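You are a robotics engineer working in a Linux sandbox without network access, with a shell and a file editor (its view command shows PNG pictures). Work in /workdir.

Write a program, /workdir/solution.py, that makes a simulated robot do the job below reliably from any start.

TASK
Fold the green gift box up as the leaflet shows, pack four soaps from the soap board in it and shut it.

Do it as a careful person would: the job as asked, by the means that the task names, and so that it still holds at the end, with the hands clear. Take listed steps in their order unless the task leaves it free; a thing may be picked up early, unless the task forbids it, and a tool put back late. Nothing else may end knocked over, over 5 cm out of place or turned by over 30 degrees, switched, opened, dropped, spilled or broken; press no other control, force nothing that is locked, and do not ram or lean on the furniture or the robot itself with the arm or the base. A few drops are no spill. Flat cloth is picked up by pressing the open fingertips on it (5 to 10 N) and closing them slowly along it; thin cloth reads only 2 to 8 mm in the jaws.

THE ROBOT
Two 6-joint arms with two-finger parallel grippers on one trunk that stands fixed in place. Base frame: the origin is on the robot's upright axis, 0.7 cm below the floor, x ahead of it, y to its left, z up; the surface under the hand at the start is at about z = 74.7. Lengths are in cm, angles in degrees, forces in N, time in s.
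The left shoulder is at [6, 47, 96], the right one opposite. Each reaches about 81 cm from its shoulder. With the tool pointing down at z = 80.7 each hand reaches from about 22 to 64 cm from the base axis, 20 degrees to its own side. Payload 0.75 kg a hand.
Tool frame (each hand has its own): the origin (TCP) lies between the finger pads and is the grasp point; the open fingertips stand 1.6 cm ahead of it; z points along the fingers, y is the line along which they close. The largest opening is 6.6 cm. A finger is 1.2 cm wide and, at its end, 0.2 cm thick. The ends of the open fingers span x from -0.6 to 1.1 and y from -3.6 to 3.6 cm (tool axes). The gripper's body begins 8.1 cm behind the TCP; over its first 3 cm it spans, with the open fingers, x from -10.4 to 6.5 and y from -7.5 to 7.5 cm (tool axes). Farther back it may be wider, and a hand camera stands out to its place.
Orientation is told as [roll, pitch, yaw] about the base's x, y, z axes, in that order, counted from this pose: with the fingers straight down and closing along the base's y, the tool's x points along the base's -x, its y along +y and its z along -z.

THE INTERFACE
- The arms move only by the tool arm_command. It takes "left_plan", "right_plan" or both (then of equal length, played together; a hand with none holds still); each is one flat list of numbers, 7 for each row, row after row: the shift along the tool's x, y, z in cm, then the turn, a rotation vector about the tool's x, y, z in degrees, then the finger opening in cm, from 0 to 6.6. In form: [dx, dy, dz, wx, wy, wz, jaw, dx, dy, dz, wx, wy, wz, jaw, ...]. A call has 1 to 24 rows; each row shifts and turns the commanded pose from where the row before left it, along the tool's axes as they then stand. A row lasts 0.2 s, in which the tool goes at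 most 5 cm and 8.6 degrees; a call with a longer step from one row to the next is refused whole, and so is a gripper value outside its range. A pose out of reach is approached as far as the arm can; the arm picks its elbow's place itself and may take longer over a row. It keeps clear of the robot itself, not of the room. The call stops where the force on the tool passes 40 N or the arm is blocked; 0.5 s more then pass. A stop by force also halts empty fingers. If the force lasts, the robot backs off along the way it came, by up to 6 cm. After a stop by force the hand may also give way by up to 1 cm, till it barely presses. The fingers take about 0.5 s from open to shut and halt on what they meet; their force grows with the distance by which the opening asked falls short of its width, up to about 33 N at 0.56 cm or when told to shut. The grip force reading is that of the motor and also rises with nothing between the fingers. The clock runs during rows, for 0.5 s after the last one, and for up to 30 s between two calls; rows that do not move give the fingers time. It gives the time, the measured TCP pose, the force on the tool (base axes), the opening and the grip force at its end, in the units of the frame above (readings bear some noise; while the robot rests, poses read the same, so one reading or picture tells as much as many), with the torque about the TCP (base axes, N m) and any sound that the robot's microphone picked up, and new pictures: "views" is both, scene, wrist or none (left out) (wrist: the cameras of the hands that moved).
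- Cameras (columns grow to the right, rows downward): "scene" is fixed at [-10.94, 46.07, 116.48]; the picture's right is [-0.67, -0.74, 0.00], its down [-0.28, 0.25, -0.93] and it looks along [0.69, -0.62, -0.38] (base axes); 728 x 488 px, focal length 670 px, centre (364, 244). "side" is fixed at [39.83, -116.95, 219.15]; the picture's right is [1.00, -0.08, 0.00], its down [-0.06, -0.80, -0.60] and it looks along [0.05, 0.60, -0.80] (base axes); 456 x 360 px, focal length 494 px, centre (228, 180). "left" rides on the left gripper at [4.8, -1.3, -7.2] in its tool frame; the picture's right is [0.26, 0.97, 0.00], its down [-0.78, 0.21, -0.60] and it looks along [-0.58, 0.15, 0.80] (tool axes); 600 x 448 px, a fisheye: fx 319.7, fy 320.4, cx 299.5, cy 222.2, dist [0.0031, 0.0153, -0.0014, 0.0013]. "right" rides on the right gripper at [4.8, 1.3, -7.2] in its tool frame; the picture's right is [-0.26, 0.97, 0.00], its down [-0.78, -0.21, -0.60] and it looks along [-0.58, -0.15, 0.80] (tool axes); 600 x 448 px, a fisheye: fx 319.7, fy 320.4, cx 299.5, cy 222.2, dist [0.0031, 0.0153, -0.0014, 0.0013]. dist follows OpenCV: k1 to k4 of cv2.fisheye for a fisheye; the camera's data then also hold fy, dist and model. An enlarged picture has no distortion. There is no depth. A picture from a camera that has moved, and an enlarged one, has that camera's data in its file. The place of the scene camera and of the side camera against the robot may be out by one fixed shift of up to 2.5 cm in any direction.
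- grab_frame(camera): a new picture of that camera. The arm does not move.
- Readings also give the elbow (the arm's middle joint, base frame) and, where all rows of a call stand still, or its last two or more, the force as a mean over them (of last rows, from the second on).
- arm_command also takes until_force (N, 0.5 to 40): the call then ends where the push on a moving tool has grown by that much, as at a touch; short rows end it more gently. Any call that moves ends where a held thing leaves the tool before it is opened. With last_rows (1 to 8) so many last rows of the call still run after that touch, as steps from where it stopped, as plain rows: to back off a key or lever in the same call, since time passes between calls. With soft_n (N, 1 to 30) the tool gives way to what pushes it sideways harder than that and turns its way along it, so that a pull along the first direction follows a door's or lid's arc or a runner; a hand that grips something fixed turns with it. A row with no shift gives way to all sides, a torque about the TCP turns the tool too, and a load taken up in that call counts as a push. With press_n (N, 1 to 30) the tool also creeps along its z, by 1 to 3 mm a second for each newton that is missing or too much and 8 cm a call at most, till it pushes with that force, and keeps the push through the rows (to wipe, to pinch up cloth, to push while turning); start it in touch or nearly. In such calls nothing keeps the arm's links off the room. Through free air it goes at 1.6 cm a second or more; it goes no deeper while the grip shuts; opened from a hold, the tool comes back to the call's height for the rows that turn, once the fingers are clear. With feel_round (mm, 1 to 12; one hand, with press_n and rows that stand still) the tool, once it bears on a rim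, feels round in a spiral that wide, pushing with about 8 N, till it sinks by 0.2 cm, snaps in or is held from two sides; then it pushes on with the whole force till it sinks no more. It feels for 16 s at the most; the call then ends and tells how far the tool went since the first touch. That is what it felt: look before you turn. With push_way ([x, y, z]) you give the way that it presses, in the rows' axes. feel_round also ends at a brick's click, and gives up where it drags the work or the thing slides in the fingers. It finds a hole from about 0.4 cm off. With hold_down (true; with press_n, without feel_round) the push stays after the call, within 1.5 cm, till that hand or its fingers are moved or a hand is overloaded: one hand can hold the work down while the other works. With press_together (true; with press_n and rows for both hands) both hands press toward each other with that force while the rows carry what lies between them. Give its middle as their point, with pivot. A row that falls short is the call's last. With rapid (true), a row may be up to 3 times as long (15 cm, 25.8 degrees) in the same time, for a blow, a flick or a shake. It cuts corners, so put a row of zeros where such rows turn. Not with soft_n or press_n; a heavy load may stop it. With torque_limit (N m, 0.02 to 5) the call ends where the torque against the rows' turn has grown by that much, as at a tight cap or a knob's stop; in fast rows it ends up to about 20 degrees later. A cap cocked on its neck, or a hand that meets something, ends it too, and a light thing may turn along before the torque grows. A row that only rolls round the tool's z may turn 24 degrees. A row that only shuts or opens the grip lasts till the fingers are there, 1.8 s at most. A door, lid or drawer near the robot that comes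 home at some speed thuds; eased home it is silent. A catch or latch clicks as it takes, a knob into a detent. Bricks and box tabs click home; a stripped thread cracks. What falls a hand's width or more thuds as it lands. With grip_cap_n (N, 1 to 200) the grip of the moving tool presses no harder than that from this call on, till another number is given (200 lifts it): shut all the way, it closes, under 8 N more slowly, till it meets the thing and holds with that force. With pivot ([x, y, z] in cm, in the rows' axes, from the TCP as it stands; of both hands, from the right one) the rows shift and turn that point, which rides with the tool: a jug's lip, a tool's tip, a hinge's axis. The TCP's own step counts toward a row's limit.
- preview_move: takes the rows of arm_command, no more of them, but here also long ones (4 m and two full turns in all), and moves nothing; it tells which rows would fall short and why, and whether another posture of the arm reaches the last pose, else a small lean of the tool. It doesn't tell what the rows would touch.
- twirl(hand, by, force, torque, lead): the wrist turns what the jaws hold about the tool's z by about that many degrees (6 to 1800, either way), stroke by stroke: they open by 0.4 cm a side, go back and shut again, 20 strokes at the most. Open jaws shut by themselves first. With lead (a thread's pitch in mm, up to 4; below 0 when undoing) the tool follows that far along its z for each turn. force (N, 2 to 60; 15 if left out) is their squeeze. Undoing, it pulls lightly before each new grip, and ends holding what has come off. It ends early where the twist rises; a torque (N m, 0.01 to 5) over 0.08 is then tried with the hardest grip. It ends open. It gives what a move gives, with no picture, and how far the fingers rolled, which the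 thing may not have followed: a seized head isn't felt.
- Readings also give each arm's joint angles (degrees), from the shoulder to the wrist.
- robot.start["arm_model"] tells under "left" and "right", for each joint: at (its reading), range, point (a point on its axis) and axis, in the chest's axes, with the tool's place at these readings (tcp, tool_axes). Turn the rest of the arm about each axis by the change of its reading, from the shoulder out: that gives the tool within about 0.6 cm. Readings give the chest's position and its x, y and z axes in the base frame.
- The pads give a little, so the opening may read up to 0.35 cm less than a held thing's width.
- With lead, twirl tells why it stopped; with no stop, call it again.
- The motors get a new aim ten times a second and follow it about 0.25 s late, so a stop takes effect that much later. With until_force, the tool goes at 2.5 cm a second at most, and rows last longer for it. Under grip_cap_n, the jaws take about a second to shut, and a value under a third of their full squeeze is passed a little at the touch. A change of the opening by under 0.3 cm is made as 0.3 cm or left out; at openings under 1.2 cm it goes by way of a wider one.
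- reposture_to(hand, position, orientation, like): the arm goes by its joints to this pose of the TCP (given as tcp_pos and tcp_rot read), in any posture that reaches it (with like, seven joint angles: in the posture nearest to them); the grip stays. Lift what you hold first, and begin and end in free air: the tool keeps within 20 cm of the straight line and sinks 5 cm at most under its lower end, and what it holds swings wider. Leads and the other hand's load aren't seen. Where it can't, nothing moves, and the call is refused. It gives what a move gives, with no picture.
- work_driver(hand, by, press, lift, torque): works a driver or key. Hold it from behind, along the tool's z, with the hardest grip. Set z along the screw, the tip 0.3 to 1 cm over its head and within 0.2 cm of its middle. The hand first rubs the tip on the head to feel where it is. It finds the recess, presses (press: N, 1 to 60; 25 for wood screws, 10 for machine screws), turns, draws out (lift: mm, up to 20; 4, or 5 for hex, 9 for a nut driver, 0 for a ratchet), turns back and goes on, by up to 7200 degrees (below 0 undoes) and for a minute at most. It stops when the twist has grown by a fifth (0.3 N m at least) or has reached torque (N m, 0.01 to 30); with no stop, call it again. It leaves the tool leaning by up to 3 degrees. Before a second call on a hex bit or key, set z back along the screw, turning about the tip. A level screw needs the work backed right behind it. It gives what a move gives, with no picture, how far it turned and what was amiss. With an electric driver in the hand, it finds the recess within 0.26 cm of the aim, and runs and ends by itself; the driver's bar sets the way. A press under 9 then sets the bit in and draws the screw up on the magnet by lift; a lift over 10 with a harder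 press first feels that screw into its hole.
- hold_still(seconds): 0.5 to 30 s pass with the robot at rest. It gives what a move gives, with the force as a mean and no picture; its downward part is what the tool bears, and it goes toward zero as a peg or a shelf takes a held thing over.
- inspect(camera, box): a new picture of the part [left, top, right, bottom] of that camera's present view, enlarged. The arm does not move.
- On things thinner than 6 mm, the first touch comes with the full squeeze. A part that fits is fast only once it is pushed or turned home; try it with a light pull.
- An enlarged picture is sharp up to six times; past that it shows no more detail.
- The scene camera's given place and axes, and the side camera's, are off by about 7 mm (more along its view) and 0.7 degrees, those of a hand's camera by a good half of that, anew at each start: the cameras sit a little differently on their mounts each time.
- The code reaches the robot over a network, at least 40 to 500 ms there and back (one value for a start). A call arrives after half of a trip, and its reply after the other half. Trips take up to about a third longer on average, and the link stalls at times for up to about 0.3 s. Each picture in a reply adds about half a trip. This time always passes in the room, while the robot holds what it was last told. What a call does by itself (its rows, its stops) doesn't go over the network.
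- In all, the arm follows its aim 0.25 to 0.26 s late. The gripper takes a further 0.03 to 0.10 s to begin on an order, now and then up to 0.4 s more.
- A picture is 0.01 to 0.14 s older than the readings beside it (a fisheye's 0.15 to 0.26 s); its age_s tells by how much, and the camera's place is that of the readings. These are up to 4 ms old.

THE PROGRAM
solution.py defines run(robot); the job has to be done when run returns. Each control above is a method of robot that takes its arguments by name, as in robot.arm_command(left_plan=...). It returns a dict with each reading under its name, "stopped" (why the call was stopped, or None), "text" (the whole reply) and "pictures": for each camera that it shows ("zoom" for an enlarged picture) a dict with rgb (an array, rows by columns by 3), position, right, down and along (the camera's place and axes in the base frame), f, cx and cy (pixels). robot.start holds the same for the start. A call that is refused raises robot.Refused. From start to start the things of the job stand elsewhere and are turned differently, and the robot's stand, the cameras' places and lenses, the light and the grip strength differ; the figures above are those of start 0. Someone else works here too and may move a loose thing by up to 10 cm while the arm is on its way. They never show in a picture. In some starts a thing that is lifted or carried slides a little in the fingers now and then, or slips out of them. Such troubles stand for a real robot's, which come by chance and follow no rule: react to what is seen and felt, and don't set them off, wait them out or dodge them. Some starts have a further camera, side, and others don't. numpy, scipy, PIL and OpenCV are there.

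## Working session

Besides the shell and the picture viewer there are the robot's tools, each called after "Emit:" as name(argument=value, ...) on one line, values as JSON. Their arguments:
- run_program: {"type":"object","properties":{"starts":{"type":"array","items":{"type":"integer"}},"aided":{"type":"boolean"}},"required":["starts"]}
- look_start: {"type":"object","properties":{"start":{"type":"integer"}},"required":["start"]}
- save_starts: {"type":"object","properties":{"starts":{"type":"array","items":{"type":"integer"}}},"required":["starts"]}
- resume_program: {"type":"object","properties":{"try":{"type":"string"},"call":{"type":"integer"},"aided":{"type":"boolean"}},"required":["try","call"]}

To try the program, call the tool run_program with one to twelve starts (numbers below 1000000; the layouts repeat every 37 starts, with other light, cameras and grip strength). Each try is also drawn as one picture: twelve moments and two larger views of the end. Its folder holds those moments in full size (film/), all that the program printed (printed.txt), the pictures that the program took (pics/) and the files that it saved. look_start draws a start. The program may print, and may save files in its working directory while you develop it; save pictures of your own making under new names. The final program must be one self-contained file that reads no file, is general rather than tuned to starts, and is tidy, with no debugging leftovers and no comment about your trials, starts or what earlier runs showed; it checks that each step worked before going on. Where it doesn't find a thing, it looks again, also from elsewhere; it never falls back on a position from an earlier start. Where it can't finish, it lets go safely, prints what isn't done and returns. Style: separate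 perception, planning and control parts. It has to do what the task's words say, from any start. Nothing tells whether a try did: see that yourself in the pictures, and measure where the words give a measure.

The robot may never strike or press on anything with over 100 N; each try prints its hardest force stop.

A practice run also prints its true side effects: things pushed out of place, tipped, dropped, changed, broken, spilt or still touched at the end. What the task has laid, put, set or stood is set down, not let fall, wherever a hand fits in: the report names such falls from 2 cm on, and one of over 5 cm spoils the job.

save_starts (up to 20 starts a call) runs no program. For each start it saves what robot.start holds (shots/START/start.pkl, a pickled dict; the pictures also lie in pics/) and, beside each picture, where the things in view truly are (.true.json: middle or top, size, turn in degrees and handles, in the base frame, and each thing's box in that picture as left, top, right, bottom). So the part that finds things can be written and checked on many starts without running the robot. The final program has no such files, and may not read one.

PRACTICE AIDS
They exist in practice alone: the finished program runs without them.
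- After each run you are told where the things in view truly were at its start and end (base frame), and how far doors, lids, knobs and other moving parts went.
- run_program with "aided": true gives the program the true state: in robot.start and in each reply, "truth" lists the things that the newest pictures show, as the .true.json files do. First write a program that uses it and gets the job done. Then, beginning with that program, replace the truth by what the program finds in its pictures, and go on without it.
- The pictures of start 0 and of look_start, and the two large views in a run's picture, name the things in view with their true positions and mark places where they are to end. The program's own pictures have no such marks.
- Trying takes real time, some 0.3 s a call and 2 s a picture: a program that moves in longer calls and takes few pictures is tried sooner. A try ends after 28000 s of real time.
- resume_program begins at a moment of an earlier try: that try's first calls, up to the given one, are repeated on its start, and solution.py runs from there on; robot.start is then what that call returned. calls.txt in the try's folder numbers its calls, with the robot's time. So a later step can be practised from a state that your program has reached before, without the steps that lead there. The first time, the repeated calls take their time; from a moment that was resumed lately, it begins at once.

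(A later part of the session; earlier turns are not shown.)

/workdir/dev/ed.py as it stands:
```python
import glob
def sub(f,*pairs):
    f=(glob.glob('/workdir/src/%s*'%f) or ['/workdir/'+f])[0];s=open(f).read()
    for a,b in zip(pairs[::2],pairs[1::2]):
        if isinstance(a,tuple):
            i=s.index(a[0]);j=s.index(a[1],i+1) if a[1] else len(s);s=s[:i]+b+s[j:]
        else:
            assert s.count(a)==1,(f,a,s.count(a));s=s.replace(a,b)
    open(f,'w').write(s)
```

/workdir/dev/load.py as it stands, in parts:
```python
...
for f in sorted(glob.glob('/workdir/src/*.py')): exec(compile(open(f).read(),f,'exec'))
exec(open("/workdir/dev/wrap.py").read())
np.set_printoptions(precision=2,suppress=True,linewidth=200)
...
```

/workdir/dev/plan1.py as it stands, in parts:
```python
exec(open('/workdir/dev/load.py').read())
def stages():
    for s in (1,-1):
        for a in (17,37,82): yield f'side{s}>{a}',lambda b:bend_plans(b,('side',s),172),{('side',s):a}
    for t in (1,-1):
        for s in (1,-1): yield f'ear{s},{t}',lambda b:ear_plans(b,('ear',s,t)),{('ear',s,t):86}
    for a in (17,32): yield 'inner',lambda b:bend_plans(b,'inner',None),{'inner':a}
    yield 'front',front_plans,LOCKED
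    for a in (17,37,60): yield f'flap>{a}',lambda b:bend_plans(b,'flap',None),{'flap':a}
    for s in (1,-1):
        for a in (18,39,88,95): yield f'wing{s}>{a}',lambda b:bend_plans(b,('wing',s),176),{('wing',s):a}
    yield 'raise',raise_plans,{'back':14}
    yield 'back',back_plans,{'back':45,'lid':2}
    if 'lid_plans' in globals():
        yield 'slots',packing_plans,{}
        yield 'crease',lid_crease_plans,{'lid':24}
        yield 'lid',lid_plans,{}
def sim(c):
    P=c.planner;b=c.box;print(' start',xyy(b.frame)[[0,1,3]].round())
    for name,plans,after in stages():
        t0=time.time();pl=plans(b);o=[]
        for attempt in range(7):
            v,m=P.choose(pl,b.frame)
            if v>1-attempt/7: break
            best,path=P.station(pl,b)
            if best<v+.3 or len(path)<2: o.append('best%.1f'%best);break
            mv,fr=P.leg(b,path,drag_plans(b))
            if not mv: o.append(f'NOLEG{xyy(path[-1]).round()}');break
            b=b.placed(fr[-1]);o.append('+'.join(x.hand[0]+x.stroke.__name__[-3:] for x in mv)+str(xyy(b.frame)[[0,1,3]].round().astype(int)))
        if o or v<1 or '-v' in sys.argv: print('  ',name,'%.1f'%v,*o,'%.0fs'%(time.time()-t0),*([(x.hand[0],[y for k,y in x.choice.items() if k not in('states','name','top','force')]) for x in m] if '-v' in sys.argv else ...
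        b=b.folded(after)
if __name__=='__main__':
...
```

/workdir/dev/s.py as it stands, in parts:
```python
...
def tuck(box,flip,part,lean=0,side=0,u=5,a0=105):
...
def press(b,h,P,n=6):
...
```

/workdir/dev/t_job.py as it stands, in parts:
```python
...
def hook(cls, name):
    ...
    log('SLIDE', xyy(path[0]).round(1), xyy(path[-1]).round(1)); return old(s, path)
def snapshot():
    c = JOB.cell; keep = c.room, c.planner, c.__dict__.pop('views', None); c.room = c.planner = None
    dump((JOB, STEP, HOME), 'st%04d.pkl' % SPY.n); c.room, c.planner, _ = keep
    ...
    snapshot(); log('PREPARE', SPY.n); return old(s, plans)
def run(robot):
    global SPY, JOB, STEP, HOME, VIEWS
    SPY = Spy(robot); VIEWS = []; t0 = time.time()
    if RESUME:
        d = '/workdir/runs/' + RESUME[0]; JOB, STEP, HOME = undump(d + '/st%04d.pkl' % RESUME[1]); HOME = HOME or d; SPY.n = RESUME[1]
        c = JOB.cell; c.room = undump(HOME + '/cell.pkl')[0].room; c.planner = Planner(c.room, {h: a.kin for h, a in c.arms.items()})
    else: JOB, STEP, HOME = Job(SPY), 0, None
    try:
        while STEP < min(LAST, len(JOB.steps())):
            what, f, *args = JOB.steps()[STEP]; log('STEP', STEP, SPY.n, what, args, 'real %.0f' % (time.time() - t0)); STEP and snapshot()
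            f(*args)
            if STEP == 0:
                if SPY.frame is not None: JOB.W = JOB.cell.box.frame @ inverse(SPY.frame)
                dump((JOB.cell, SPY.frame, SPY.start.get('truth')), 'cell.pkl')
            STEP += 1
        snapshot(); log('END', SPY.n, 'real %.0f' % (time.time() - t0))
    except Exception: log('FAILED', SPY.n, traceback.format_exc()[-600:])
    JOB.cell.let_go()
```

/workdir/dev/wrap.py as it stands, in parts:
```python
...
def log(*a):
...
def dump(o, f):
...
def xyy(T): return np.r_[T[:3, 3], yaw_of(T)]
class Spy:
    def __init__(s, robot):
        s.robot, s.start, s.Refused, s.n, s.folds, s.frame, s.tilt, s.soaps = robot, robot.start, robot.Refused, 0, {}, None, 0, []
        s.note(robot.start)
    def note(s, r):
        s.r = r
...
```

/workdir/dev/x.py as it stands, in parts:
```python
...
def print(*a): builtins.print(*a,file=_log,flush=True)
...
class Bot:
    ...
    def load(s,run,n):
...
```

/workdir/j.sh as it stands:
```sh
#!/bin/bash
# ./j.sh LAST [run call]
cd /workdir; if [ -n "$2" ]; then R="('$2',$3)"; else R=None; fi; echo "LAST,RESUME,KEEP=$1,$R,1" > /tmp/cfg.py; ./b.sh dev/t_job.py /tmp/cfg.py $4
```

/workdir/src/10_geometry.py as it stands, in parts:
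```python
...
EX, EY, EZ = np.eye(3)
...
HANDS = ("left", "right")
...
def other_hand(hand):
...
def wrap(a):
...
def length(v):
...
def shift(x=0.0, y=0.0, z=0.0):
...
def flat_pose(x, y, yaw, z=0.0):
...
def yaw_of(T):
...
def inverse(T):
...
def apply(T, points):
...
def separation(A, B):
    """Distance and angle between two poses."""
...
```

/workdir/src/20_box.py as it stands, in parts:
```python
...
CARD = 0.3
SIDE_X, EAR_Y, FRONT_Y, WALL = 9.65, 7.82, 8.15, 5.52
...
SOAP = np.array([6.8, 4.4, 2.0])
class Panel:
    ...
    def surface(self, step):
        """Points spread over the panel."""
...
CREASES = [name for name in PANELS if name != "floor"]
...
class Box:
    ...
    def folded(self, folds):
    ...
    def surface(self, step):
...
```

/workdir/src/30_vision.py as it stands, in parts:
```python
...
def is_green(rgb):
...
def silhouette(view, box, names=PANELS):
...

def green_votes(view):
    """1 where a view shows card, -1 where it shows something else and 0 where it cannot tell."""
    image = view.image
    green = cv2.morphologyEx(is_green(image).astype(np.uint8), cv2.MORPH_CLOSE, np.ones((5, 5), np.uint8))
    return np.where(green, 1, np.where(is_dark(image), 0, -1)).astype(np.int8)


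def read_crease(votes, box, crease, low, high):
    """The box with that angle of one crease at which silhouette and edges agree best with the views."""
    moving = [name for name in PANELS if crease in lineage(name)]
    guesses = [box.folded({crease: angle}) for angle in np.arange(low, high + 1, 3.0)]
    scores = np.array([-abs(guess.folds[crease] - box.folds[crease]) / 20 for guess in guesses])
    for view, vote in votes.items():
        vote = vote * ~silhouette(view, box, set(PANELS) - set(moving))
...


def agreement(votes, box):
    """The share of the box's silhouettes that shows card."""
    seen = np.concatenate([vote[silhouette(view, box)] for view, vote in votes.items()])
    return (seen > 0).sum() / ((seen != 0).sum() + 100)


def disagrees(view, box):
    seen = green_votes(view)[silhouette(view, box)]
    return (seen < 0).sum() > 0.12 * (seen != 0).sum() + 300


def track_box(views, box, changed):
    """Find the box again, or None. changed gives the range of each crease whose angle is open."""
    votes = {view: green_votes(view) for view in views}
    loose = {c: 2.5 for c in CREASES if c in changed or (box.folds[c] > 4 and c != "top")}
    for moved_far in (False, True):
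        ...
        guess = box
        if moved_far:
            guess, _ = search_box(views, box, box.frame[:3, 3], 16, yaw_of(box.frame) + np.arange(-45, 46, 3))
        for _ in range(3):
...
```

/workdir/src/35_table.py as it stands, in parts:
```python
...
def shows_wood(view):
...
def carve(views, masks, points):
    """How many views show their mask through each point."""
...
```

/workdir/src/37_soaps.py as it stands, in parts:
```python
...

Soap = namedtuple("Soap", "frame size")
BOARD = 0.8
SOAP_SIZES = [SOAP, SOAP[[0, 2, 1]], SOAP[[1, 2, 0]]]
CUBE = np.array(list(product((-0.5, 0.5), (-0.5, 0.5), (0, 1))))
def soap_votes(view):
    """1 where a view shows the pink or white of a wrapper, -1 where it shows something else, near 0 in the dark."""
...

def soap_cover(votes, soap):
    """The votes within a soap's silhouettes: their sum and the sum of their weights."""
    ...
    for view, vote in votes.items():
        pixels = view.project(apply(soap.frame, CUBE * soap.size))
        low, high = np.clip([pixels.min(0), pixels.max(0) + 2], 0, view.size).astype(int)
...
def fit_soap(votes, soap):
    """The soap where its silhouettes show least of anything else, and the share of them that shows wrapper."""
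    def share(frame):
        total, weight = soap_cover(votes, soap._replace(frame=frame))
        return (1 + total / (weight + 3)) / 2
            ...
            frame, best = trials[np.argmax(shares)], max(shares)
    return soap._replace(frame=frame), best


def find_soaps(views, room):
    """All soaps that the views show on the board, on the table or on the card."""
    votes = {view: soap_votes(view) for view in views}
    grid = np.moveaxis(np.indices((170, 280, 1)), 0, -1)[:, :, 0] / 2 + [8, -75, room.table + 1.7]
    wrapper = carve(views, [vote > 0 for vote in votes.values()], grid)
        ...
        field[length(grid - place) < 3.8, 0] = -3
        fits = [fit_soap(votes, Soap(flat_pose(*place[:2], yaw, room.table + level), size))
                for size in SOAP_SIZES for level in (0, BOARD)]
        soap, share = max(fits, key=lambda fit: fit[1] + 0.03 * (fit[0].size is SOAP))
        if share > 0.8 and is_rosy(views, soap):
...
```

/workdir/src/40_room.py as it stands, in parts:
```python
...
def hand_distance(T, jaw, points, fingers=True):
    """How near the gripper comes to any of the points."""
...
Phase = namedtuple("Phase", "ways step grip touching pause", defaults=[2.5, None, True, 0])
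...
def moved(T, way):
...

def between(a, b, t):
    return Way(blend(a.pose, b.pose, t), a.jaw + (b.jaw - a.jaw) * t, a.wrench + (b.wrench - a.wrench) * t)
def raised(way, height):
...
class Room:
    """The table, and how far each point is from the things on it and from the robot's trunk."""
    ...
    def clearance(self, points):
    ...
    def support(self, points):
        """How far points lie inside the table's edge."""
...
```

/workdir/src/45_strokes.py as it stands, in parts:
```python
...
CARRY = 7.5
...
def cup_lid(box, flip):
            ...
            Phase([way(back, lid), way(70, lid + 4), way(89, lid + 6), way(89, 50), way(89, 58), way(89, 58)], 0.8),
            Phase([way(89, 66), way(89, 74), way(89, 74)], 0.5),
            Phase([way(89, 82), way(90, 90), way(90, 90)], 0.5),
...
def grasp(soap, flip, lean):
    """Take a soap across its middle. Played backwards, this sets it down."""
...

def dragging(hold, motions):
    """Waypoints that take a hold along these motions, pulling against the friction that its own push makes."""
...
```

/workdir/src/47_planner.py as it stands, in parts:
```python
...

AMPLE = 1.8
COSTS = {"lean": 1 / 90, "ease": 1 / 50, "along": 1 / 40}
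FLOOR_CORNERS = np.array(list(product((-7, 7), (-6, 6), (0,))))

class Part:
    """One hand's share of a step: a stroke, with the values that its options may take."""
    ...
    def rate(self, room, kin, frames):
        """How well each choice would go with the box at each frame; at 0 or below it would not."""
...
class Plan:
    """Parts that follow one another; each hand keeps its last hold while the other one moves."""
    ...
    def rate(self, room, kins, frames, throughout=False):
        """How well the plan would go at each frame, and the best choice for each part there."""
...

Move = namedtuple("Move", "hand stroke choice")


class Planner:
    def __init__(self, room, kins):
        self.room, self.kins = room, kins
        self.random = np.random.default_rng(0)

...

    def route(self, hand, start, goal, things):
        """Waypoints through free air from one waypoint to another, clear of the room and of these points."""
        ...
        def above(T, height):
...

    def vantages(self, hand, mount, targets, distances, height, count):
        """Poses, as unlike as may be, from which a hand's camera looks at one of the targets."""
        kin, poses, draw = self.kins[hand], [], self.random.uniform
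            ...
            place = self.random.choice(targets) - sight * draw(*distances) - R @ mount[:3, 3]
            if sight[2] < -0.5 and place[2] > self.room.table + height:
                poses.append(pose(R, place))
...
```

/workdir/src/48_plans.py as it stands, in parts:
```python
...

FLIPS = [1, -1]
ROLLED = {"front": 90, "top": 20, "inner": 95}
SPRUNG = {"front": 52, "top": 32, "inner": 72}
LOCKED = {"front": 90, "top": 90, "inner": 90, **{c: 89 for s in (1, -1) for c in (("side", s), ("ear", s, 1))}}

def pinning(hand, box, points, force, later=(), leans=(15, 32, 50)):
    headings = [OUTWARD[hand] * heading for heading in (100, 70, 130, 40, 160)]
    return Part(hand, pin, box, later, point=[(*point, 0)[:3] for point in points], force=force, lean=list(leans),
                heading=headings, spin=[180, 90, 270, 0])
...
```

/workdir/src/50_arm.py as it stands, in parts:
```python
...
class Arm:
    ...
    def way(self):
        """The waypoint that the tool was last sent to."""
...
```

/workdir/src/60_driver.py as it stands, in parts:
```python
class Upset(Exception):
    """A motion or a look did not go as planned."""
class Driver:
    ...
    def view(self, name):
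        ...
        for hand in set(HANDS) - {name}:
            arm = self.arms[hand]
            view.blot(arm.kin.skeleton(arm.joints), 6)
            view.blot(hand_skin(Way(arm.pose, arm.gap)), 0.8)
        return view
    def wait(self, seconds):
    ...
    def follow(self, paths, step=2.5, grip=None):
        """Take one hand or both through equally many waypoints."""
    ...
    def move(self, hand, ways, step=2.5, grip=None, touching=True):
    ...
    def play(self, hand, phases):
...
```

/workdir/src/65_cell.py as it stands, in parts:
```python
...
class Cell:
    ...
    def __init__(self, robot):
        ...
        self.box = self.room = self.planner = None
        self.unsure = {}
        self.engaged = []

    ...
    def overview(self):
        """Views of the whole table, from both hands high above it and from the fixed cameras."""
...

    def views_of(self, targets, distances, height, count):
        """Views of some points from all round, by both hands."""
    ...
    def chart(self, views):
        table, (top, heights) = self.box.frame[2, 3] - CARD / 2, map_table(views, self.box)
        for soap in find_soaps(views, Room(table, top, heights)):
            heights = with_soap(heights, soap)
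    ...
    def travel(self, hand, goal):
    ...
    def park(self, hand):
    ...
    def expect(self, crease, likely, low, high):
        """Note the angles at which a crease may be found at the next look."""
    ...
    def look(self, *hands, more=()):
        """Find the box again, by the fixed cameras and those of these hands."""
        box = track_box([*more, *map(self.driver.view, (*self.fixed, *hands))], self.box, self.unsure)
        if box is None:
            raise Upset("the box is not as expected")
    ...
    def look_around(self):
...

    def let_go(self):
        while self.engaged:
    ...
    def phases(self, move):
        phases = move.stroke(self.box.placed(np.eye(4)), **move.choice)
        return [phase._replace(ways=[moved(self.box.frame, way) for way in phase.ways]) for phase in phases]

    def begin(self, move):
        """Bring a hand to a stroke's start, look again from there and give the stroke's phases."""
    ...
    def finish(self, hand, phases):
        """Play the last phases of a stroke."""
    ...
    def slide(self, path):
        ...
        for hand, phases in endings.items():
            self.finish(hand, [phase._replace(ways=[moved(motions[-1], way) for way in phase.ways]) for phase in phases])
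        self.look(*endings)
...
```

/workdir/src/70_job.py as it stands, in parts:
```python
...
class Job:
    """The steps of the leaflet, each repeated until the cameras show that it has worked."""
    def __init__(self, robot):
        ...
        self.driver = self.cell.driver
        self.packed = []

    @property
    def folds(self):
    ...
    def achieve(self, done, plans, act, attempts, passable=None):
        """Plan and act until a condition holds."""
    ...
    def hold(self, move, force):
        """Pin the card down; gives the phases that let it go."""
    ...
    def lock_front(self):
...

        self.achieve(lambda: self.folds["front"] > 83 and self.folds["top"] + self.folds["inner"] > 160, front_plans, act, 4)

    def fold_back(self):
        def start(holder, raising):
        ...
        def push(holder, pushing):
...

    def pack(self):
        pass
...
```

```bash
cd /workdir && cat > /tmp/e.py <<'E'
import sys; sys.path.insert(0,'/workdir/dev')
from ed import sub
sub('dev/t_job.py','''c.planner = Planner(c.room, {h: a.kin for h, a in c.arms.items()})
    else''','''c.planner = Planner(c.room, {h: a.kin for h, a in c.arms.items()})
        J = Job(SPY)
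        for o, n in [(JOB, J), (c, J.cell), (c.driver, J.driver)] + [(c.arms[h], J.cell.arms[h]) for h in HANDS]: o.__dict__.update({**n.__dict__, **o.__dict__})
    else''',
'''def snapshot():''','''def soap_error(s):
    t = [apply(JOB.W, x['centre']) for x in SPY.soaps] if hasattr(JOB, 'W') else []
    p = apply(s.frame, EZ * s.size[2] / 2)
    return min((p - x for x in t), key=length).round(1) if t else ''
@hook(Cell, 'look_for_soaps')
def _(old, s):
    VIEWS[:] = []; t = time.process_time(); r = old(s); dump((VIEWS, s.box, r, SPY.soaps), 'soaps%04d.pkl' % SPY.n)
    log('SOAPS', SPY.n, *[f'{xyy(inverse(s.box.frame) @ x.frame).round(1)}{soap_error(x)}' for x in r], '%.0fs' % (time.process_time() - t)); return r
@hook(Cell, 'see_soap')
def _(old, s, hand, soap):
    VIEWS[:] = []; r = None
    try: r = old(s, hand, soap); return r
    finally:
        dump((VIEWS, s.box, [r or soap], SPY.soaps), 'soaps%04d.pkl' % SPY.n)
        log('SOAP', SPY.n, hand, r and xyy(inverse(soap.frame) @ r.frame).round(1), r and soap_error(r))
@hook(Job, 'carry')
def _(old, s, soap, c):
    log('CARRY', SPY.n, c.hand, xyy(soap.frame).round(), xyy(c.place).round(), c.choice); return old(s, soap, c)
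def snapshot():''')
sub('dev/wrap.py',"s.note(robot.start)","s.note(robot.start)\n        if 'arm_model' not in s.start: s.start = {**pickle.load(open('/workdir/shots/0/start.pkl', 'rb')), **s.start}")
sub('30',('def green_votes','def read_crease'),'''def green_votes(view):
    """1 where a view shows card, -1 where it shows something else and 0 where the robot or a soap may hide card."""
    image, patch = view.image, np.ones((5, 5), np.uint8)
    green = cv2.morphologyEx(is_green(image).astype(np.uint8), cv2.MORPH_CLOSE, patch)
    hidden = cv2.dilate((soap_votes(view) > -1).astype(np.uint8), patch)
    return np.where(green, 1, np.where(hidden, 0, -1)).astype(np.int8)


''',
('def agreement','def disagrees'),'''def agreement(votes, box):
    """How much the box's silhouettes and the patches of card that they touch have in common."""
    common, either = 0, 100
    for view, vote in votes.items():
        mask, patches = silhouette(view, box), ndimage.label(vote > 0)[0]
        touched = np.isin(patches, np.unique(patches[mask])) & (vote > 0)
        common += (touched & mask).sum()
        either += (touched | mask & (vote < 0)).sum()
    return common / either


''',
'''def track_box(views, box, changed):
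    """Find the box again, or None. changed gives the range of each crease whose angle is open."""''','''def track_box(views, box, changed, fast):
    """Find the box again, or None. changed gives the range of each crease whose angle is open; the fast ones are known."""''',
'''(box.folds[c] > 4 and c != "top")}''','''(box.folds[c] > 4 and c not in ("top", *fast))}''',
'yaw_of(box.frame) + np.arange(-45, 46, 3))','np.arange(0, 360, 4))',
'> 0.88:','> 0.86:')
sub('37','''Soap = namedtuple("Soap", "frame size")
''','''class Soap(namedtuple("Soap", "frame size")):
    """A soap as it lies; its frame is in the middle of its underside."""

    def placed(self, frame):
        return self._replace(frame=frame)

    def corners(self):
        return apply(self.frame, CUBE * self.size)


''','apply(soap.frame, CUBE * soap.size)','soap.corners()','soap_cover(votes, soap._replace(frame=frame))','soap_cover(votes, soap.placed(frame))',
'return soap._replace(frame=frame), best','return soap.placed(frame), best',
'def soap_cover','''def soap_votes_beside(views, box):
    """Each view's votes for soap, without those for the standing card, which may hide it."""
    standing = [name for name, T in box.poses.items() if abs(T[2, 2]) < 0.9] + ["top"]
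    votes = {view: soap_votes(view) for view in views}
    return {view: np.where(silhouette(view, box, standing), np.maximum(vote, -0.1), vote) for view, vote in votes.items()}


def soap_cover''',
'def find_soaps(views, room):','''def level_under(views, frame):
    """The height of what a soap lies on: the board, unless table or card show round it."""
    ring = apply(frame, [(x, y, 0.5) for x in (-5.5, -4.5, 4.5, 5.5) for y in range(-3, 4)])
    bare = carve(views, [shows_wood(view) | is_green(view.image) for view in views], ring)
    return BOARD * (bare.sum() < 0.3 * carve(views, [view.rgb.any(-1) for view in views], ring).sum())


def find_soaps(views, room, box):''',
'''    votes = {view: soap_votes(view) for view in views}
    grid''','''    votes = soap_votes_beside(views, box)
    grid''',
'''        fits = [fit_soap(votes, Soap(flat_pose(*place[:2], yaw, room.table + level), size))
                for size in SOAP_SIZES for level in (0, BOARD)]
''','''        frame = flat_pose(*place[:2], yaw, room.table)
        frame = shift(z=level_under(views, frame)) @ frame
        fits = [fit_soap(votes, Soap(frame, size)) for size in SOAP_SIZES]
''')
sub('47','''    def route(self, hand''','''    def grasps(self, hand, soap, frames, things):
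        """How well each grasp would go on a soap lying at each of the frames, and the grasps."""
        part = Part(hand, grasp, soap, None, False, flip=FLIPS, lean=[0, -12, 12, -24, 24, -36, 36, -48, 48])
        values = part.rate(self.room, self.kins[hand], np.array(frames))
        for i, k in np.argwhere(values > 0):
            near = hand_distance(frames[i] @ part.holds[k].pose, soap.size[1], things)
            values[i, k] *= np.interp(near, [-0.7, 0, 1.5], [0, 0.7, 1])
        return values, part.choices

    def relay_spots(self, box, soaps, vacated):
        """Frames at which a soap can be put down: on the bare table, or where another one has lain."""
        spots = np.array(list(product(range(24, 60, 2), range(-36, 26, 2), [self.room.table])))
        taken = np.vstack([box.surface(1.5), *[soap.corners() for soap in soaps]])
        free = np.minimum(self.room.clearance(spots), length(spots[:, None, :2] - taken[:, :2]).min(1) - 1)
        spots = spots[np.minimum(free, self.room.support(spots)) > 5]
        return [flat_pose(*spot[:2], yaw, spot[2]) for spot in spots for yaw in range(0, 360, 30)] + either_way(*vacated)

    def carries(self, soap, slot, box, others, vacated):
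        """The carries that take a soap to its slot: one by the right hand, if need be after one by the left."""
        things = np.vstack([box.surface(1.2), *[other.corners() for other in others]])
        places, spots = either_way(box.frame @ slot), [soap.frame] + self.relay_spots(box, others, vacated)
        setting, choices = self.grasps("right", soap, places, things)
        right = np.minimum(self.grasps("right", soap, spots, things)[0][:, None], setting).reshape(len(spots), -1)
        left = self.grasps("left", soap, spots, things)[0]
        left = np.minimum(left, left[0])
        values = np.minimum(left.max(1), right.max(1)) + 0.1 * (left.max(1) * right.max(1)).clip(0)
        values[0] = 2 * right[0].max()
        k = values.argmax()
        if values[k] <= 0:
            return []
        place, choice = divmod(right[k].argmax(), len(choices))
        return [Carry("left", spots[k], choices[left[k].argmax()])] * int(k > 0) + [Carry("right", places[place], choices[choice])]

    def route(self, hand''',
'''Move = namedtuple("Move", "hand stroke choice")
''','''Move = namedtuple("Move", "hand stroke choice")
Carry = namedtuple("Carry", "hand place choice")


def either_way(*frames):
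    return [frame @ flat_pose(0, 0, yaw) for frame in frames for yaw in (0, 180)]
''','AMPLE = 1.8\n','AMPLE = 1.8\nFLIPS = [1, -1]\n')
sub('45','def dragging','''def set_down(box, slot, flip, lean):
    phases = grasp(Soap(slot, SOAP), flip, lean)
    return placed_phases(box.frame @ slot, phases)


def dragging''')
sub('40','def between','''def placed_phases(T, phases):
    return [phase._replace(ways=[moved(T, way) for way in phase.ways]) for phase in phases]


def between''')
sub('48','FLIPS = [1, -1]\n','','''

def pinning''','''HALF_SHUT = {"back": 89, "lid": 61}
SHUT = dict.fromkeys(CREASES, 90)
SLOTS = [shift(u, v, CARD / 2) for v in (-3.3, 2.5) for u in (4.1, -4.1)]


def pinning''')
open('/workdir/src/48_plans.py','a').write('''def packing_plans(box):
    return [Plan(*[Part("right", set_down, box, None, slot=slot, flip=FLIPS, lean=[0, -12, 12]) for slot in SLOTS])]


def sort_soaps(box, soaps):
    """The slots that are still free, and the soaps that are not in one, the nearest first."""
    def fills(soap, slot):
        corners = apply(inverse(box.frame), soap.corners())
        inside = (np.abs(corners[:, :2] - [0, -0.6]) < [8.7, 7.4]).all() and corners[:, 2].max() < WALL - 0.5
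        return inside and (np.abs(corners - slot[:3, 3])[:, :2] < SOAP[:2] / 2 + 1.2).all()

    loose = [soap for soap in soaps if not any(fills(soap, slot) for slot in SLOTS)]
    return ([slot for slot in SLOTS if not any(fills(soap, slot) for soap in soaps)],
            sorted(loose, key=lambda soap: separation(soap.frame, box.frame)[0]))


def lid_plans(box):
    states = (60, 4), (75, 8), (89, 12), (89, 28), (89, 44), (89, 58), (89, 40), (70, 30), (50, 25)
    later = [{"back": 89, "lid": lid} for lid in (30, 45, 62)]
    return [Plan(Part("left", press_ridge, box, later, u=[0, -4, 4], flip=FLIPS, lean=[50, 58], force=16),
                 Part("right", push_lid, box, None, states=states, spin=[0, 90, 180, 270]),
                 Part("right", cup_lid, box.folded({"back": 45, "lid": 24}), None, flip=FLIPS),
                 Part("left", tuck_flap, box.folded(HALF_SHUT), None, flip=FLIPS, lean=[0, 10, -10]),
                 pinning("left", box.folded(SHUT), [(0, 5.5, WALL)], 15, leans=(30, 45)))]


''')
sub('65','find_soaps(views, Room(table, top, heights))','find_soaps(views, Room(table, top, heights), self.box)',
'''        self.unsure = {}
        self.engaged''','''        self.unsure, self.fast = {}, ()
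        self.engaged''',
'self.box, self.unsure)\n','self.box, self.unsure, self.fast)\n',
'''    def let_go(self):''','''    def look_for_soaps(self):
        self.let_go()
        views = self.overview() + self.views_of(apply(self.box.frame, [EZ]), (22, 30), 16, 2, 0.93)
        self.look(more=views[-2:])
        return find_soaps(views, self.room, self.box)

    def see_soap(self, hand, soap):
        """A soap as a hand's camera finds it from close above."""
        soap, share = fit_soap(soap_votes_beside([self.driver.view(hand)], self.box), soap)
        if share < 0.8:
            raise Upset("a soap is not where it should be")
        return soap

    def let_go(self):''',
'def views_of(self, targets, distances, height, count):','def views_of(self, targets, *wishes):',
'targets, distances, height, count):\n                views','targets, *wishes):\n                views',
'''        phases = move.stroke(self.box.placed(np.eye(4)), **move.choice)
        return [phase._replace(ways=[moved(self.box.frame, way) for way in phase.ways]) for phase in phases]
''','''        return placed_phases(self.box.frame, move.stroke(self.box.placed(np.eye(4)), **move.choice))
''',
'[phase._replace(ways=[moved(motions[-1], way) for way in phase.ways]) for phase in phases]','placed_phases(motions[-1], phases)')
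sub('47','distances, height, count):','distances, height, count, steepness=0.5):','sight[2] < -0.5 and','sight[2] < -steepness and')
sub('70','''        self.packed = []
''','''        self.slots, self.loose, self.vacated = [], [], []
''','''> 160, front_plans, act, 4)
''','''> 160, front_plans, act, 4)
        self.cell.box, self.cell.fast = self.cell.box.folded(LOCKED), tuple(LOCKED)
''',('    def pack(self):','def run(robot)'),'''    def pick_up(self, soap, hand, choice):
        """Take a soap; gives the frame at which it lay."""
        cell, phases = self.cell, grasp(soap, **choice)
        cell.park(other_hand(hand))
        cell.travel(hand, moved(soap.frame, phases[0].ways[0]))
        frame = cell.see_soap(hand, soap).frame
        if np.dot(separation(frame, soap.frame), [1, 0.1]) > 3:
            raise Upset("a soap has been moved")
        cell.engaged.append(hand)
        self.driver.play(hand, placed_phases(frame, phases))
        return frame

    def holds(self, soap, hand):
        return abs(self.cell.arms[hand].gap - soap.size[1]) < 0.6

    def put_down(self, soap, hand, choice):
        _, _, (held,), (above,) = (phase.ways for phase in placed_phases(soap.frame, grasp(soap, **choice)))
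        self.cell.travel(hand, above)
        self.driver.move(hand, [raised(held, 2.5), held, held, held], 1)
        self.driver.carrying = False
        loose = held._replace(jaw=self.cell.arms[hand].gap + 0.9)
        self.cell.finish(hand, [Phase([loose]), Phase([raised(loose, CARRY)], 1, touching=False)])

    def carry(self, soap, carry):
        """Take a soap to a place, or back if something is amiss; gives it as it then lies."""
        cell, (hand, place, choice), box = self.cell, carry, self.cell.box.frame
        goal = self.pick_up(soap, hand, choice)
        try:
            self.driver.carrying = self.holds(soap, hand)
            if self.driver.carrying:
                cell.travel(hand, moved(place, grasp(soap, **choice)[-1].ways[-1]))
                cell.look(hand)
            if not self.holds(soap, hand) or np.dot(separation(box, cell.box.frame), [1, 0.25]) > 2.5:
                raise Upset("the soap cannot be put down as planned")
            goal = cell.box.frame @ inverse(box) @ place if hand == "right" else place
        finally:
            if self.holds(soap, hand):
                self.put_down(soap.placed(goal), hand, choice)
        return cell.see_soap(hand, soap.placed(goal))

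    def pack(self):
        def done():
            self.slots, self.loose = sort_soaps(self.cell.look_for_soaps(), self.cell.box)
            return not self.slots

        def act(*_):
            for k, (soap, slot) in enumerate(zip(self.loose, self.slots)):
                for carry in self.cell.planner.carries(soap, slot, self.cell.box, self.loose[k + 1:], [s.frame for s in self.loose[:k]]):
                    soap = self.carry(soap, carry)

        self.achieve(done, packing_plans, act, 8)

    def shut_lid(self):
        def act(holder, push, cup, tuck, press):
            cell, driver = self.cell, self.driver
            release = self.hold(holder, 15)
            if self.folds["lid"] < 16:
                phases = cell.begin(push)
                cell.expect("back", 45, 20, 90)
                cell.expect("lid", 24, 0, 60)
                cell.finish(push.hand, phases)
                cell.look(push.hand)
            try:
                cupping = cell.begin(cup)
                driver.play(cup.hand, cupping[:2])
                cell.box = cell.box.folded(HALF_SHUT)
                cell.expect("lid", 61, 40, 76)
                cell.finish(holder.hand, release)
                tucking = cell.begin(tuck)
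                driver.play(tuck.hand, tucking[:2])
                driver.follow({tuck.hand: tucking[2].ways, cup.hand: cupping[2].ways}, 0.4)
                cell.finish(tuck.hand, tucking[3:])
                driver.play(cup.hand, cupping[3:4])
                cell.box = cell.box.folded(SHUT)
                release = self.hold(press, 18)
                driver.wait(8)
                cell.finish(cup.hand, cupping[4:])
                cell.finish(press.hand, release)
            finally:
                cell.expect("back", 88, 30, 93)
                cell.expect("lid", 88, 9, 93)
            cell.let_go()
            cell.look_around()

        self.achieve(lambda: min(self.folds["back"], self.folds["lid"]) > 84, lid_plans, act, 1)


''')
sub('70','self.slots, self.loose, self.vacated = [], [], []','self.slots, self.loose = [], []')
sub('48','def sort_soaps(box, soaps):','def sort_soaps(soaps, box):')
sub('45','[way(89, 66), way(89, 74), way(89, 74)]','[way(89, a) for a in (62, 67, 73, 73)]')
sub('60','''        arm = self.arms[hand]
        for _ in range(3):
            loose''','''        arm, self.carrying = self.arms[hand], False
        for _ in range(3):
            loose''')
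sub('dev/plan1.py',"'inner',None","'inner',72","'flap',None","'flap',114","        yield 'crease',lid_crease_plans,{'lid':24}\n","",
"        b=b.folded(after)","""        if name=='slots':
            S=sort_soaps(find_soaps(c.views,c.room,c.box),b)[1];t0=time.time()
            for k,(s,sl) in enumerate(zip(S,SLOTS)): print('    soap',xyy(s.frame).round(),*[(x.hand[0],xyy(x.place)[[0,1,3]].round().astype(int).tolist(),x.choice['lean']) for x in P.carries(s,sl,b,S[k+1:],[x.frame for x in S[:k]])],'%.0fs'%(time.time()-t0))
        b=b.folded(after)""")
E
python3 /tmp/e.py && ./j.sh 15 066_start12 435 && timeout 550 python3 dev/plan1.py 12 | tail -12
```

```text
12 start [ 43. -23.   2.]
   ear1,1 1.5 rall[ 37 -23   2] 6s
   front 0.8 best0.8 5s
   wing-1>18 1.8 rall[ 44 -23   2] 0s
   raise 1.5 rall[34 -7  2] 2s
    soap [ 42.   8.  76. 134.] ('l', [30, 8, 90], 0) ('r', [38, -10, 2], -12) 2s
    soap [ 46.  14.  76. 140.] ('l', [30, 8, -90], 0) ('r', [30, -10, 2], 12) 4s
    soap [ 52.  19.  76. 136.] ('l', [30, 8, 60], 0) ('r', [38, -4, 2], -12) 6s
   lid 0.8 best0.8 3s
```

```bash
cd /workdir && ls && wc -l src/*.py && cat j.sh b.sh h.sh d.sh l.sh
```

```text
__pycache__
b.sh
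d.sh
dev
geo0.py
h.sh
j.sh
l.sh
m.sh
mk.sh
mont.py
old
pics
r.sh
rect0.py
runs
shots
solution.py
src
start0
summ.py
top0.py
z.sh
   185 src/10_geometry.py
   129 src/20_box.py
   319 src/30_vision.py
    77 src/35_table.py
   113 src/37_soaps.py
   128 src/40_room.py
   248 src/45_strokes.py
   239 src/47_planner.py
    89 src/48_plans.py
   104 src/50_arm.py
   106 src/60_driver.py
   189 src/65_cell.py
   235 src/70_job.py
  2161 total
#!/bin/bash
# ./j.sh LAST [run call]
cd /workdir; if [ -n "$2" ]; then R="('$2',$3)"; else R=None; fi; echo "LAST,RESUME,KEEP=$1,$R,1" > /tmp/cfg.py; ./b.sh dev/t_job.py /tmp/cfg.py $4
#!/bin/bash
# ./b.sh dev/t_x.py : dev build;  ./b.sh : final build
cd /workdir; if [ $# -gt 0 ]; then cat src/*.py dev/wrap.py "$@" > solution.py; else cat src/*.py > solution.py; fi; python3 -m py_compile solution.py && python3 -c "import solution"
#!/bin/bash
# ./h.sh run from to [width] [lines]: high-level lines only
cd /workdir; ./d.sh $1 $2 $3 400 | grep -v '^ [0-9]' | grep -v PREPARE | sed "s/'//g; s/[a-z]*: //g; s/, /,/g; s/ [0-9]*s$//" | awk '!(/^LOOK [0-9]/ && !/=/)' | cut -c1-${4:-110} | head -${5:-50}
#!/bin/bash
# ./d.sh run from to : detail lines
cd /workdir; sed 's/array//g; s/\[ */[/g; s/  */ /g; s/\b0\././g; s/ \]/]/g' runs/$1*/log.txt | awk -v a=$2 -v b=$3 '{n=($1+0>0)?$1+0:(($2+0>0)?$2+0:n)} n>=a && n<=b' | cut -c1-${4:-170}
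#!/bin/bash
# ./l.sh [runs] [width] [lines]
cd /workdir; for D in $(ls -d runs/* | tail -${1:-1}); do echo $D; sed 's/array//g; s/\[ */[/g; s/  */ /g; s/\b0\././g' $D/log.txt | tail -${3:-300} | cut -c1-${2:-200}; tail -5 $D/printed.txt; done
```

```bash
cd /workdir && cat src/70_job.py
```

```text
# ======================================================================================
# The job
# ======================================================================================

class Job:
    """The steps of the leaflet, each repeated until the cameras show that it has worked."""

    def __init__(self, robot):
        self.cell = Cell(robot)
        self.driver = self.cell.driver
        self.slots, self.loose = [], []

    @property
    def folds(self):
        return self.cell.box.folds

    def steps(self):
        """What there is to do, in its order: a description, a method and its arguments."""
        return [("find the blank", self.survey),
                *[("raise the sides", self.bend, ("side", s), 172, 78, 70) for s in (1, -1)],
                *[("fold the ears in", self.fold_ear, ("ear", s, t)) for t in (1, -1) for s in (1, -1)],
                ("crease the inner wall", self.bend, "inner", 72, 24, 18),
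                ("roll the front wall over and lock it", self.lock_front),
                ("crease the lid's flap", self.bend, "flap", 114, 48, 35),
                *[("fold the lid's wings", self.bend, ("wing", s), 176, 89, 84) for s in (1, -1)],
                ("raise the back wall", self.fold_back),
                ("pack the soaps", self.pack),
                ("shut the lid", self.shut_lid)]

    def achieve(self, done, plans, act, attempts, passable=None):
        """Plan and act until a condition holds."""
        for _ in range(attempts):
            try:
                if done():
                    return
                act(*self.cell.prepare(plans(self.cell.box)))
            except Moved:
                self.cell.let_go()
            except Upset:
                self.cell.recover()
        if not (passable or done)():
            raise GiveUp("it did not work")

    def survey(self):
        for _ in range(3):
            with suppress(Upset):
                return self.cell.survey()
        raise GiveUp("it is not to be seen")

    def hold(self, move, force):
        """Pin the card down; gives the phases that let it go."""
        phases = self.cell.begin(move)
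        self.driver.play(move.hand, phases[:2])
        self.driver.bear_down(move.hand, force)
        return phases[2:]

    def bend(self, name, top, wanted, least):
        def act(move):
            phases, angle = self.cell.begin(move), self.folds[name]
            self.cell.expect(name, angle + 18 if angle < 28 else wanted + 4, max(0, angle - 12), min(112, 35 + 2.5 * angle))
            self.cell.finish(move.hand, phases)
            self.cell.look(move.hand)

        self.achieve(lambda: self.folds[name] >= wanted, lambda box: bend_plans(box, name, top), act, 9,
                     lambda: self.folds[name] >= least)

    def fold_ear(self, name):
        def act(holder, swing):
            release = self.hold(holder, 10)
            phases = self.cell.begin(swing)
            self.cell.expect(name, 86, 0, 110)
            self.cell.finish(swing.hand, phases)
            self.cell.finish(holder.hand, release)
            self.cell.look(*HANDS)

        self.achieve(lambda: self.folds[name] >= 82, lambda box: ear_plans(box, name), act, 4, lambda: self.folds[name] >= 72)

    def roll_over(self, holder, roll, squeeze, press):
        """Roll the front wall over, and close its two layers with a push on its ridge; gives the phases that let go."""
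        cell, driver = self.cell, self.driver
        release = self.hold(holder, 20)
        rolling = cell.begin(roll)
        driver.play(roll.hand, rolling[:3])
        cell.box = cell.box.folded(ROLLED)
        cell.finish(holder.hand, release)
        squeezing = cell.begin(squeeze)
        driver.play(squeeze.hand, squeezing[:2])
        cell.finish(roll.hand, rolling[3:])
        release = self.hold(press, 22)
        driver.play(squeeze.hand, squeezing[2:3])
        cell.box = cell.box.folded(LOCKED)
        return release, squeezing[3:]

    def lock_front(self):
        def act(holder, roll, squeeze, press):
            clicks = self.driver.clicks
            try:
                release, loosen = self.roll_over(holder, roll, squeeze, press)
                for force in (26, 30, 32, 32):
                    self.driver.bear_down(press.hand, force)
                    self.driver.set_jaw(squeeze.hand, 0.7)
                    self.driver.wait(4)
                    self.driver.set_jaw(squeeze.hand, 1.5)
                    if self.driver.clicks >= clicks + 2:
                        break
                self.cell.finish(press.hand, release)
                self.cell.finish(squeeze.hand, loosen)
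            finally:
                for crease, angle in SPRUNG.items():
                    if self.driver.clicks < clicks + 2:
                        self.cell.expect(crease, angle, 0, 96)
            self.cell.look(*HANDS)

        self.achieve(lambda: self.folds["front"] > 83 and self.folds["top"] + self.folds["inner"] > 160, front_plans, act, 4)
        self.cell.box, self.cell.fast = self.cell.box.folded(LOCKED), tuple(LOCKED)

    def fold_back(self):
        def start(holder, raising):
            release = self.hold(holder, 18)
            phases = self.cell.begin(raising)
            self.cell.expect("back", 14, 0, 45)
            self.cell.finish(raising.hand, phases)
            self.cell.finish(holder.hand, release)
            self.cell.look(*HANDS)

        def push(holder, pushing):
            release = self.hold(holder, 18)
            phases = self.cell.begin(pushing)
            self.cell.expect("back", 45, 9, 75)
            self.cell.expect("lid", 2, -6, 24)
            self.cell.finish(pushing.hand, phases)
            self.cell.finish(holder.hand, release)
            self.cell.look(*HANDS)

        self.achieve(lambda: self.folds["back"] > 8, raise_plans, start, 4)
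        self.achieve(lambda: self.folds["back"] > 34, back_plans, push, 3)

    def pick_up(self, soap, hand, choice):
        """Take a soap; gives the frame at which it lay."""
        cell, phases = self.cell, grasp(soap, **choice)
        cell.park(other_hand(hand))
        cell.travel(hand, moved(soap.frame, phases[0].ways[0]))
        frame = cell.see_soap(hand, soap).frame
        if np.dot(separation(frame, soap.frame), [1, 0.1]) > 3:
            raise Upset("a soap has been moved")
        cell.engaged.append(hand)
        self.driver.play(hand, placed_phases(frame, phases))
        return frame

    def holds(self, soap, hand):
        return abs(self.cell.arms[hand].gap - soap.size[1]) < 0.6

    def put_down(self, soap, hand, choice):
        _, _, (held,), (above,) = (phase.ways for phase in placed_phases(soap.frame, grasp(soap, **choice)))
        self.cell.travel(hand, above)
        self.driver.move(hand, [raised(held, 2.5), held, held, held], 1)
        self.driver.carrying = False
        loose = held._replace(jaw=self.cell.arms[hand].gap + 0.9)
        self.cell.finish(hand, [Phase([loose]), Phase([raised(loose, CARRY)], 1, touching=False)])

    def carry(self, soap, carry):
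        """Take a soap to a place, or back if something is amiss; gives it as it then lies."""
        cell, (hand, place, choice), box = self.cell, carry, self.cell.box.frame
        goal = self.pick_up(soap, hand, choice)
        try:
            self.driver.carrying = self.holds(soap, hand)
            if self.driver.carrying:
                cell.travel(hand, moved(place, grasp(soap, **choice)[-1].ways[-1]))
                cell.look(hand)
            if not self.holds(soap, hand) or np.dot(separation(box, cell.box.frame), [1, 0.25]) > 2.5:
                raise Upset("the soap cannot be put down as planned")
            goal = cell.box.frame @ inverse(box) @ place if hand == "right" else place
        finally:
            if self.holds(soap, hand):
                self.put_down(soap.placed(goal), hand, choice)
        return cell.see_soap(hand, soap.placed(goal))

    def pack(self):
        def done():
            self.slots, self.loose = sort_soaps(self.cell.look_for_soaps(), self.cell.box)
            return not self.slots

        def act(*_):
            for k, (soap, slot) in enumerate(zip(self.loose, self.slots)):
                for carry in self.cell.planner.carries(soap, slot, self.cell.box, self.loose[k + 1:], [s.frame for s in self.loose[:k]]):
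                    soap = self.carry(soap, carry)

        self.achieve(done, packing_plans, act, 8)

    def shut_lid(self):
        def act(holder, push, cup, tuck, press):
            cell, driver = self.cell, self.driver
            release = self.hold(holder, 15)
            if self.folds["lid"] < 16:
                phases = cell.begin(push)
                cell.expect("back", 45, 20, 90)
                cell.expect("lid", 24, 0, 60)
                cell.finish(push.hand, phases)
                cell.look(push.hand)
            try:
                cupping = cell.begin(cup)
                driver.play(cup.hand, cupping[:2])
                cell.box = cell.box.folded(HALF_SHUT)
                cell.expect("lid", 61, 40, 76)
                cell.finish(holder.hand, release)
                tucking = cell.begin(tuck)
                driver.play(tuck.hand, tucking[:2])
                driver.follow({tuck.hand: tucking[2].ways, cup.hand: cupping[2].ways}, 0.4)
                cell.finish(tuck.hand, tucking[3:])
                driver.play(cup.hand, cupping[3:4])
                cell.box = cell.box.folded(SHUT)
                release = self.hold(press, 18)
                driver.wait(8)
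                cell.finish(cup.hand, cupping[4:])
                cell.finish(press.hand, release)
            finally:
                cell.expect("back", 88, 30, 93)
                cell.expect("lid", 88, 9, 93)
            cell.let_go()
            cell.look_around()

        self.achieve(lambda: min(self.folds["back"], self.folds["lid"]) > 84, lid_plans, act, 1)


def run(robot):
    job = Job(robot)
    steps = job.steps()
    try:
        while steps:
            steps[0][1](*steps[0][2:])
            steps.pop(0)
    except (GiveUp, Upset, robot.Refused) as reason:
        print(f"Could not {steps[0][0]}: {reason}. Not done: {', '.join(dict.fromkeys(step[0] for step in steps))}.")
    if job.cell.planner:
        job.cell.let_go()
```

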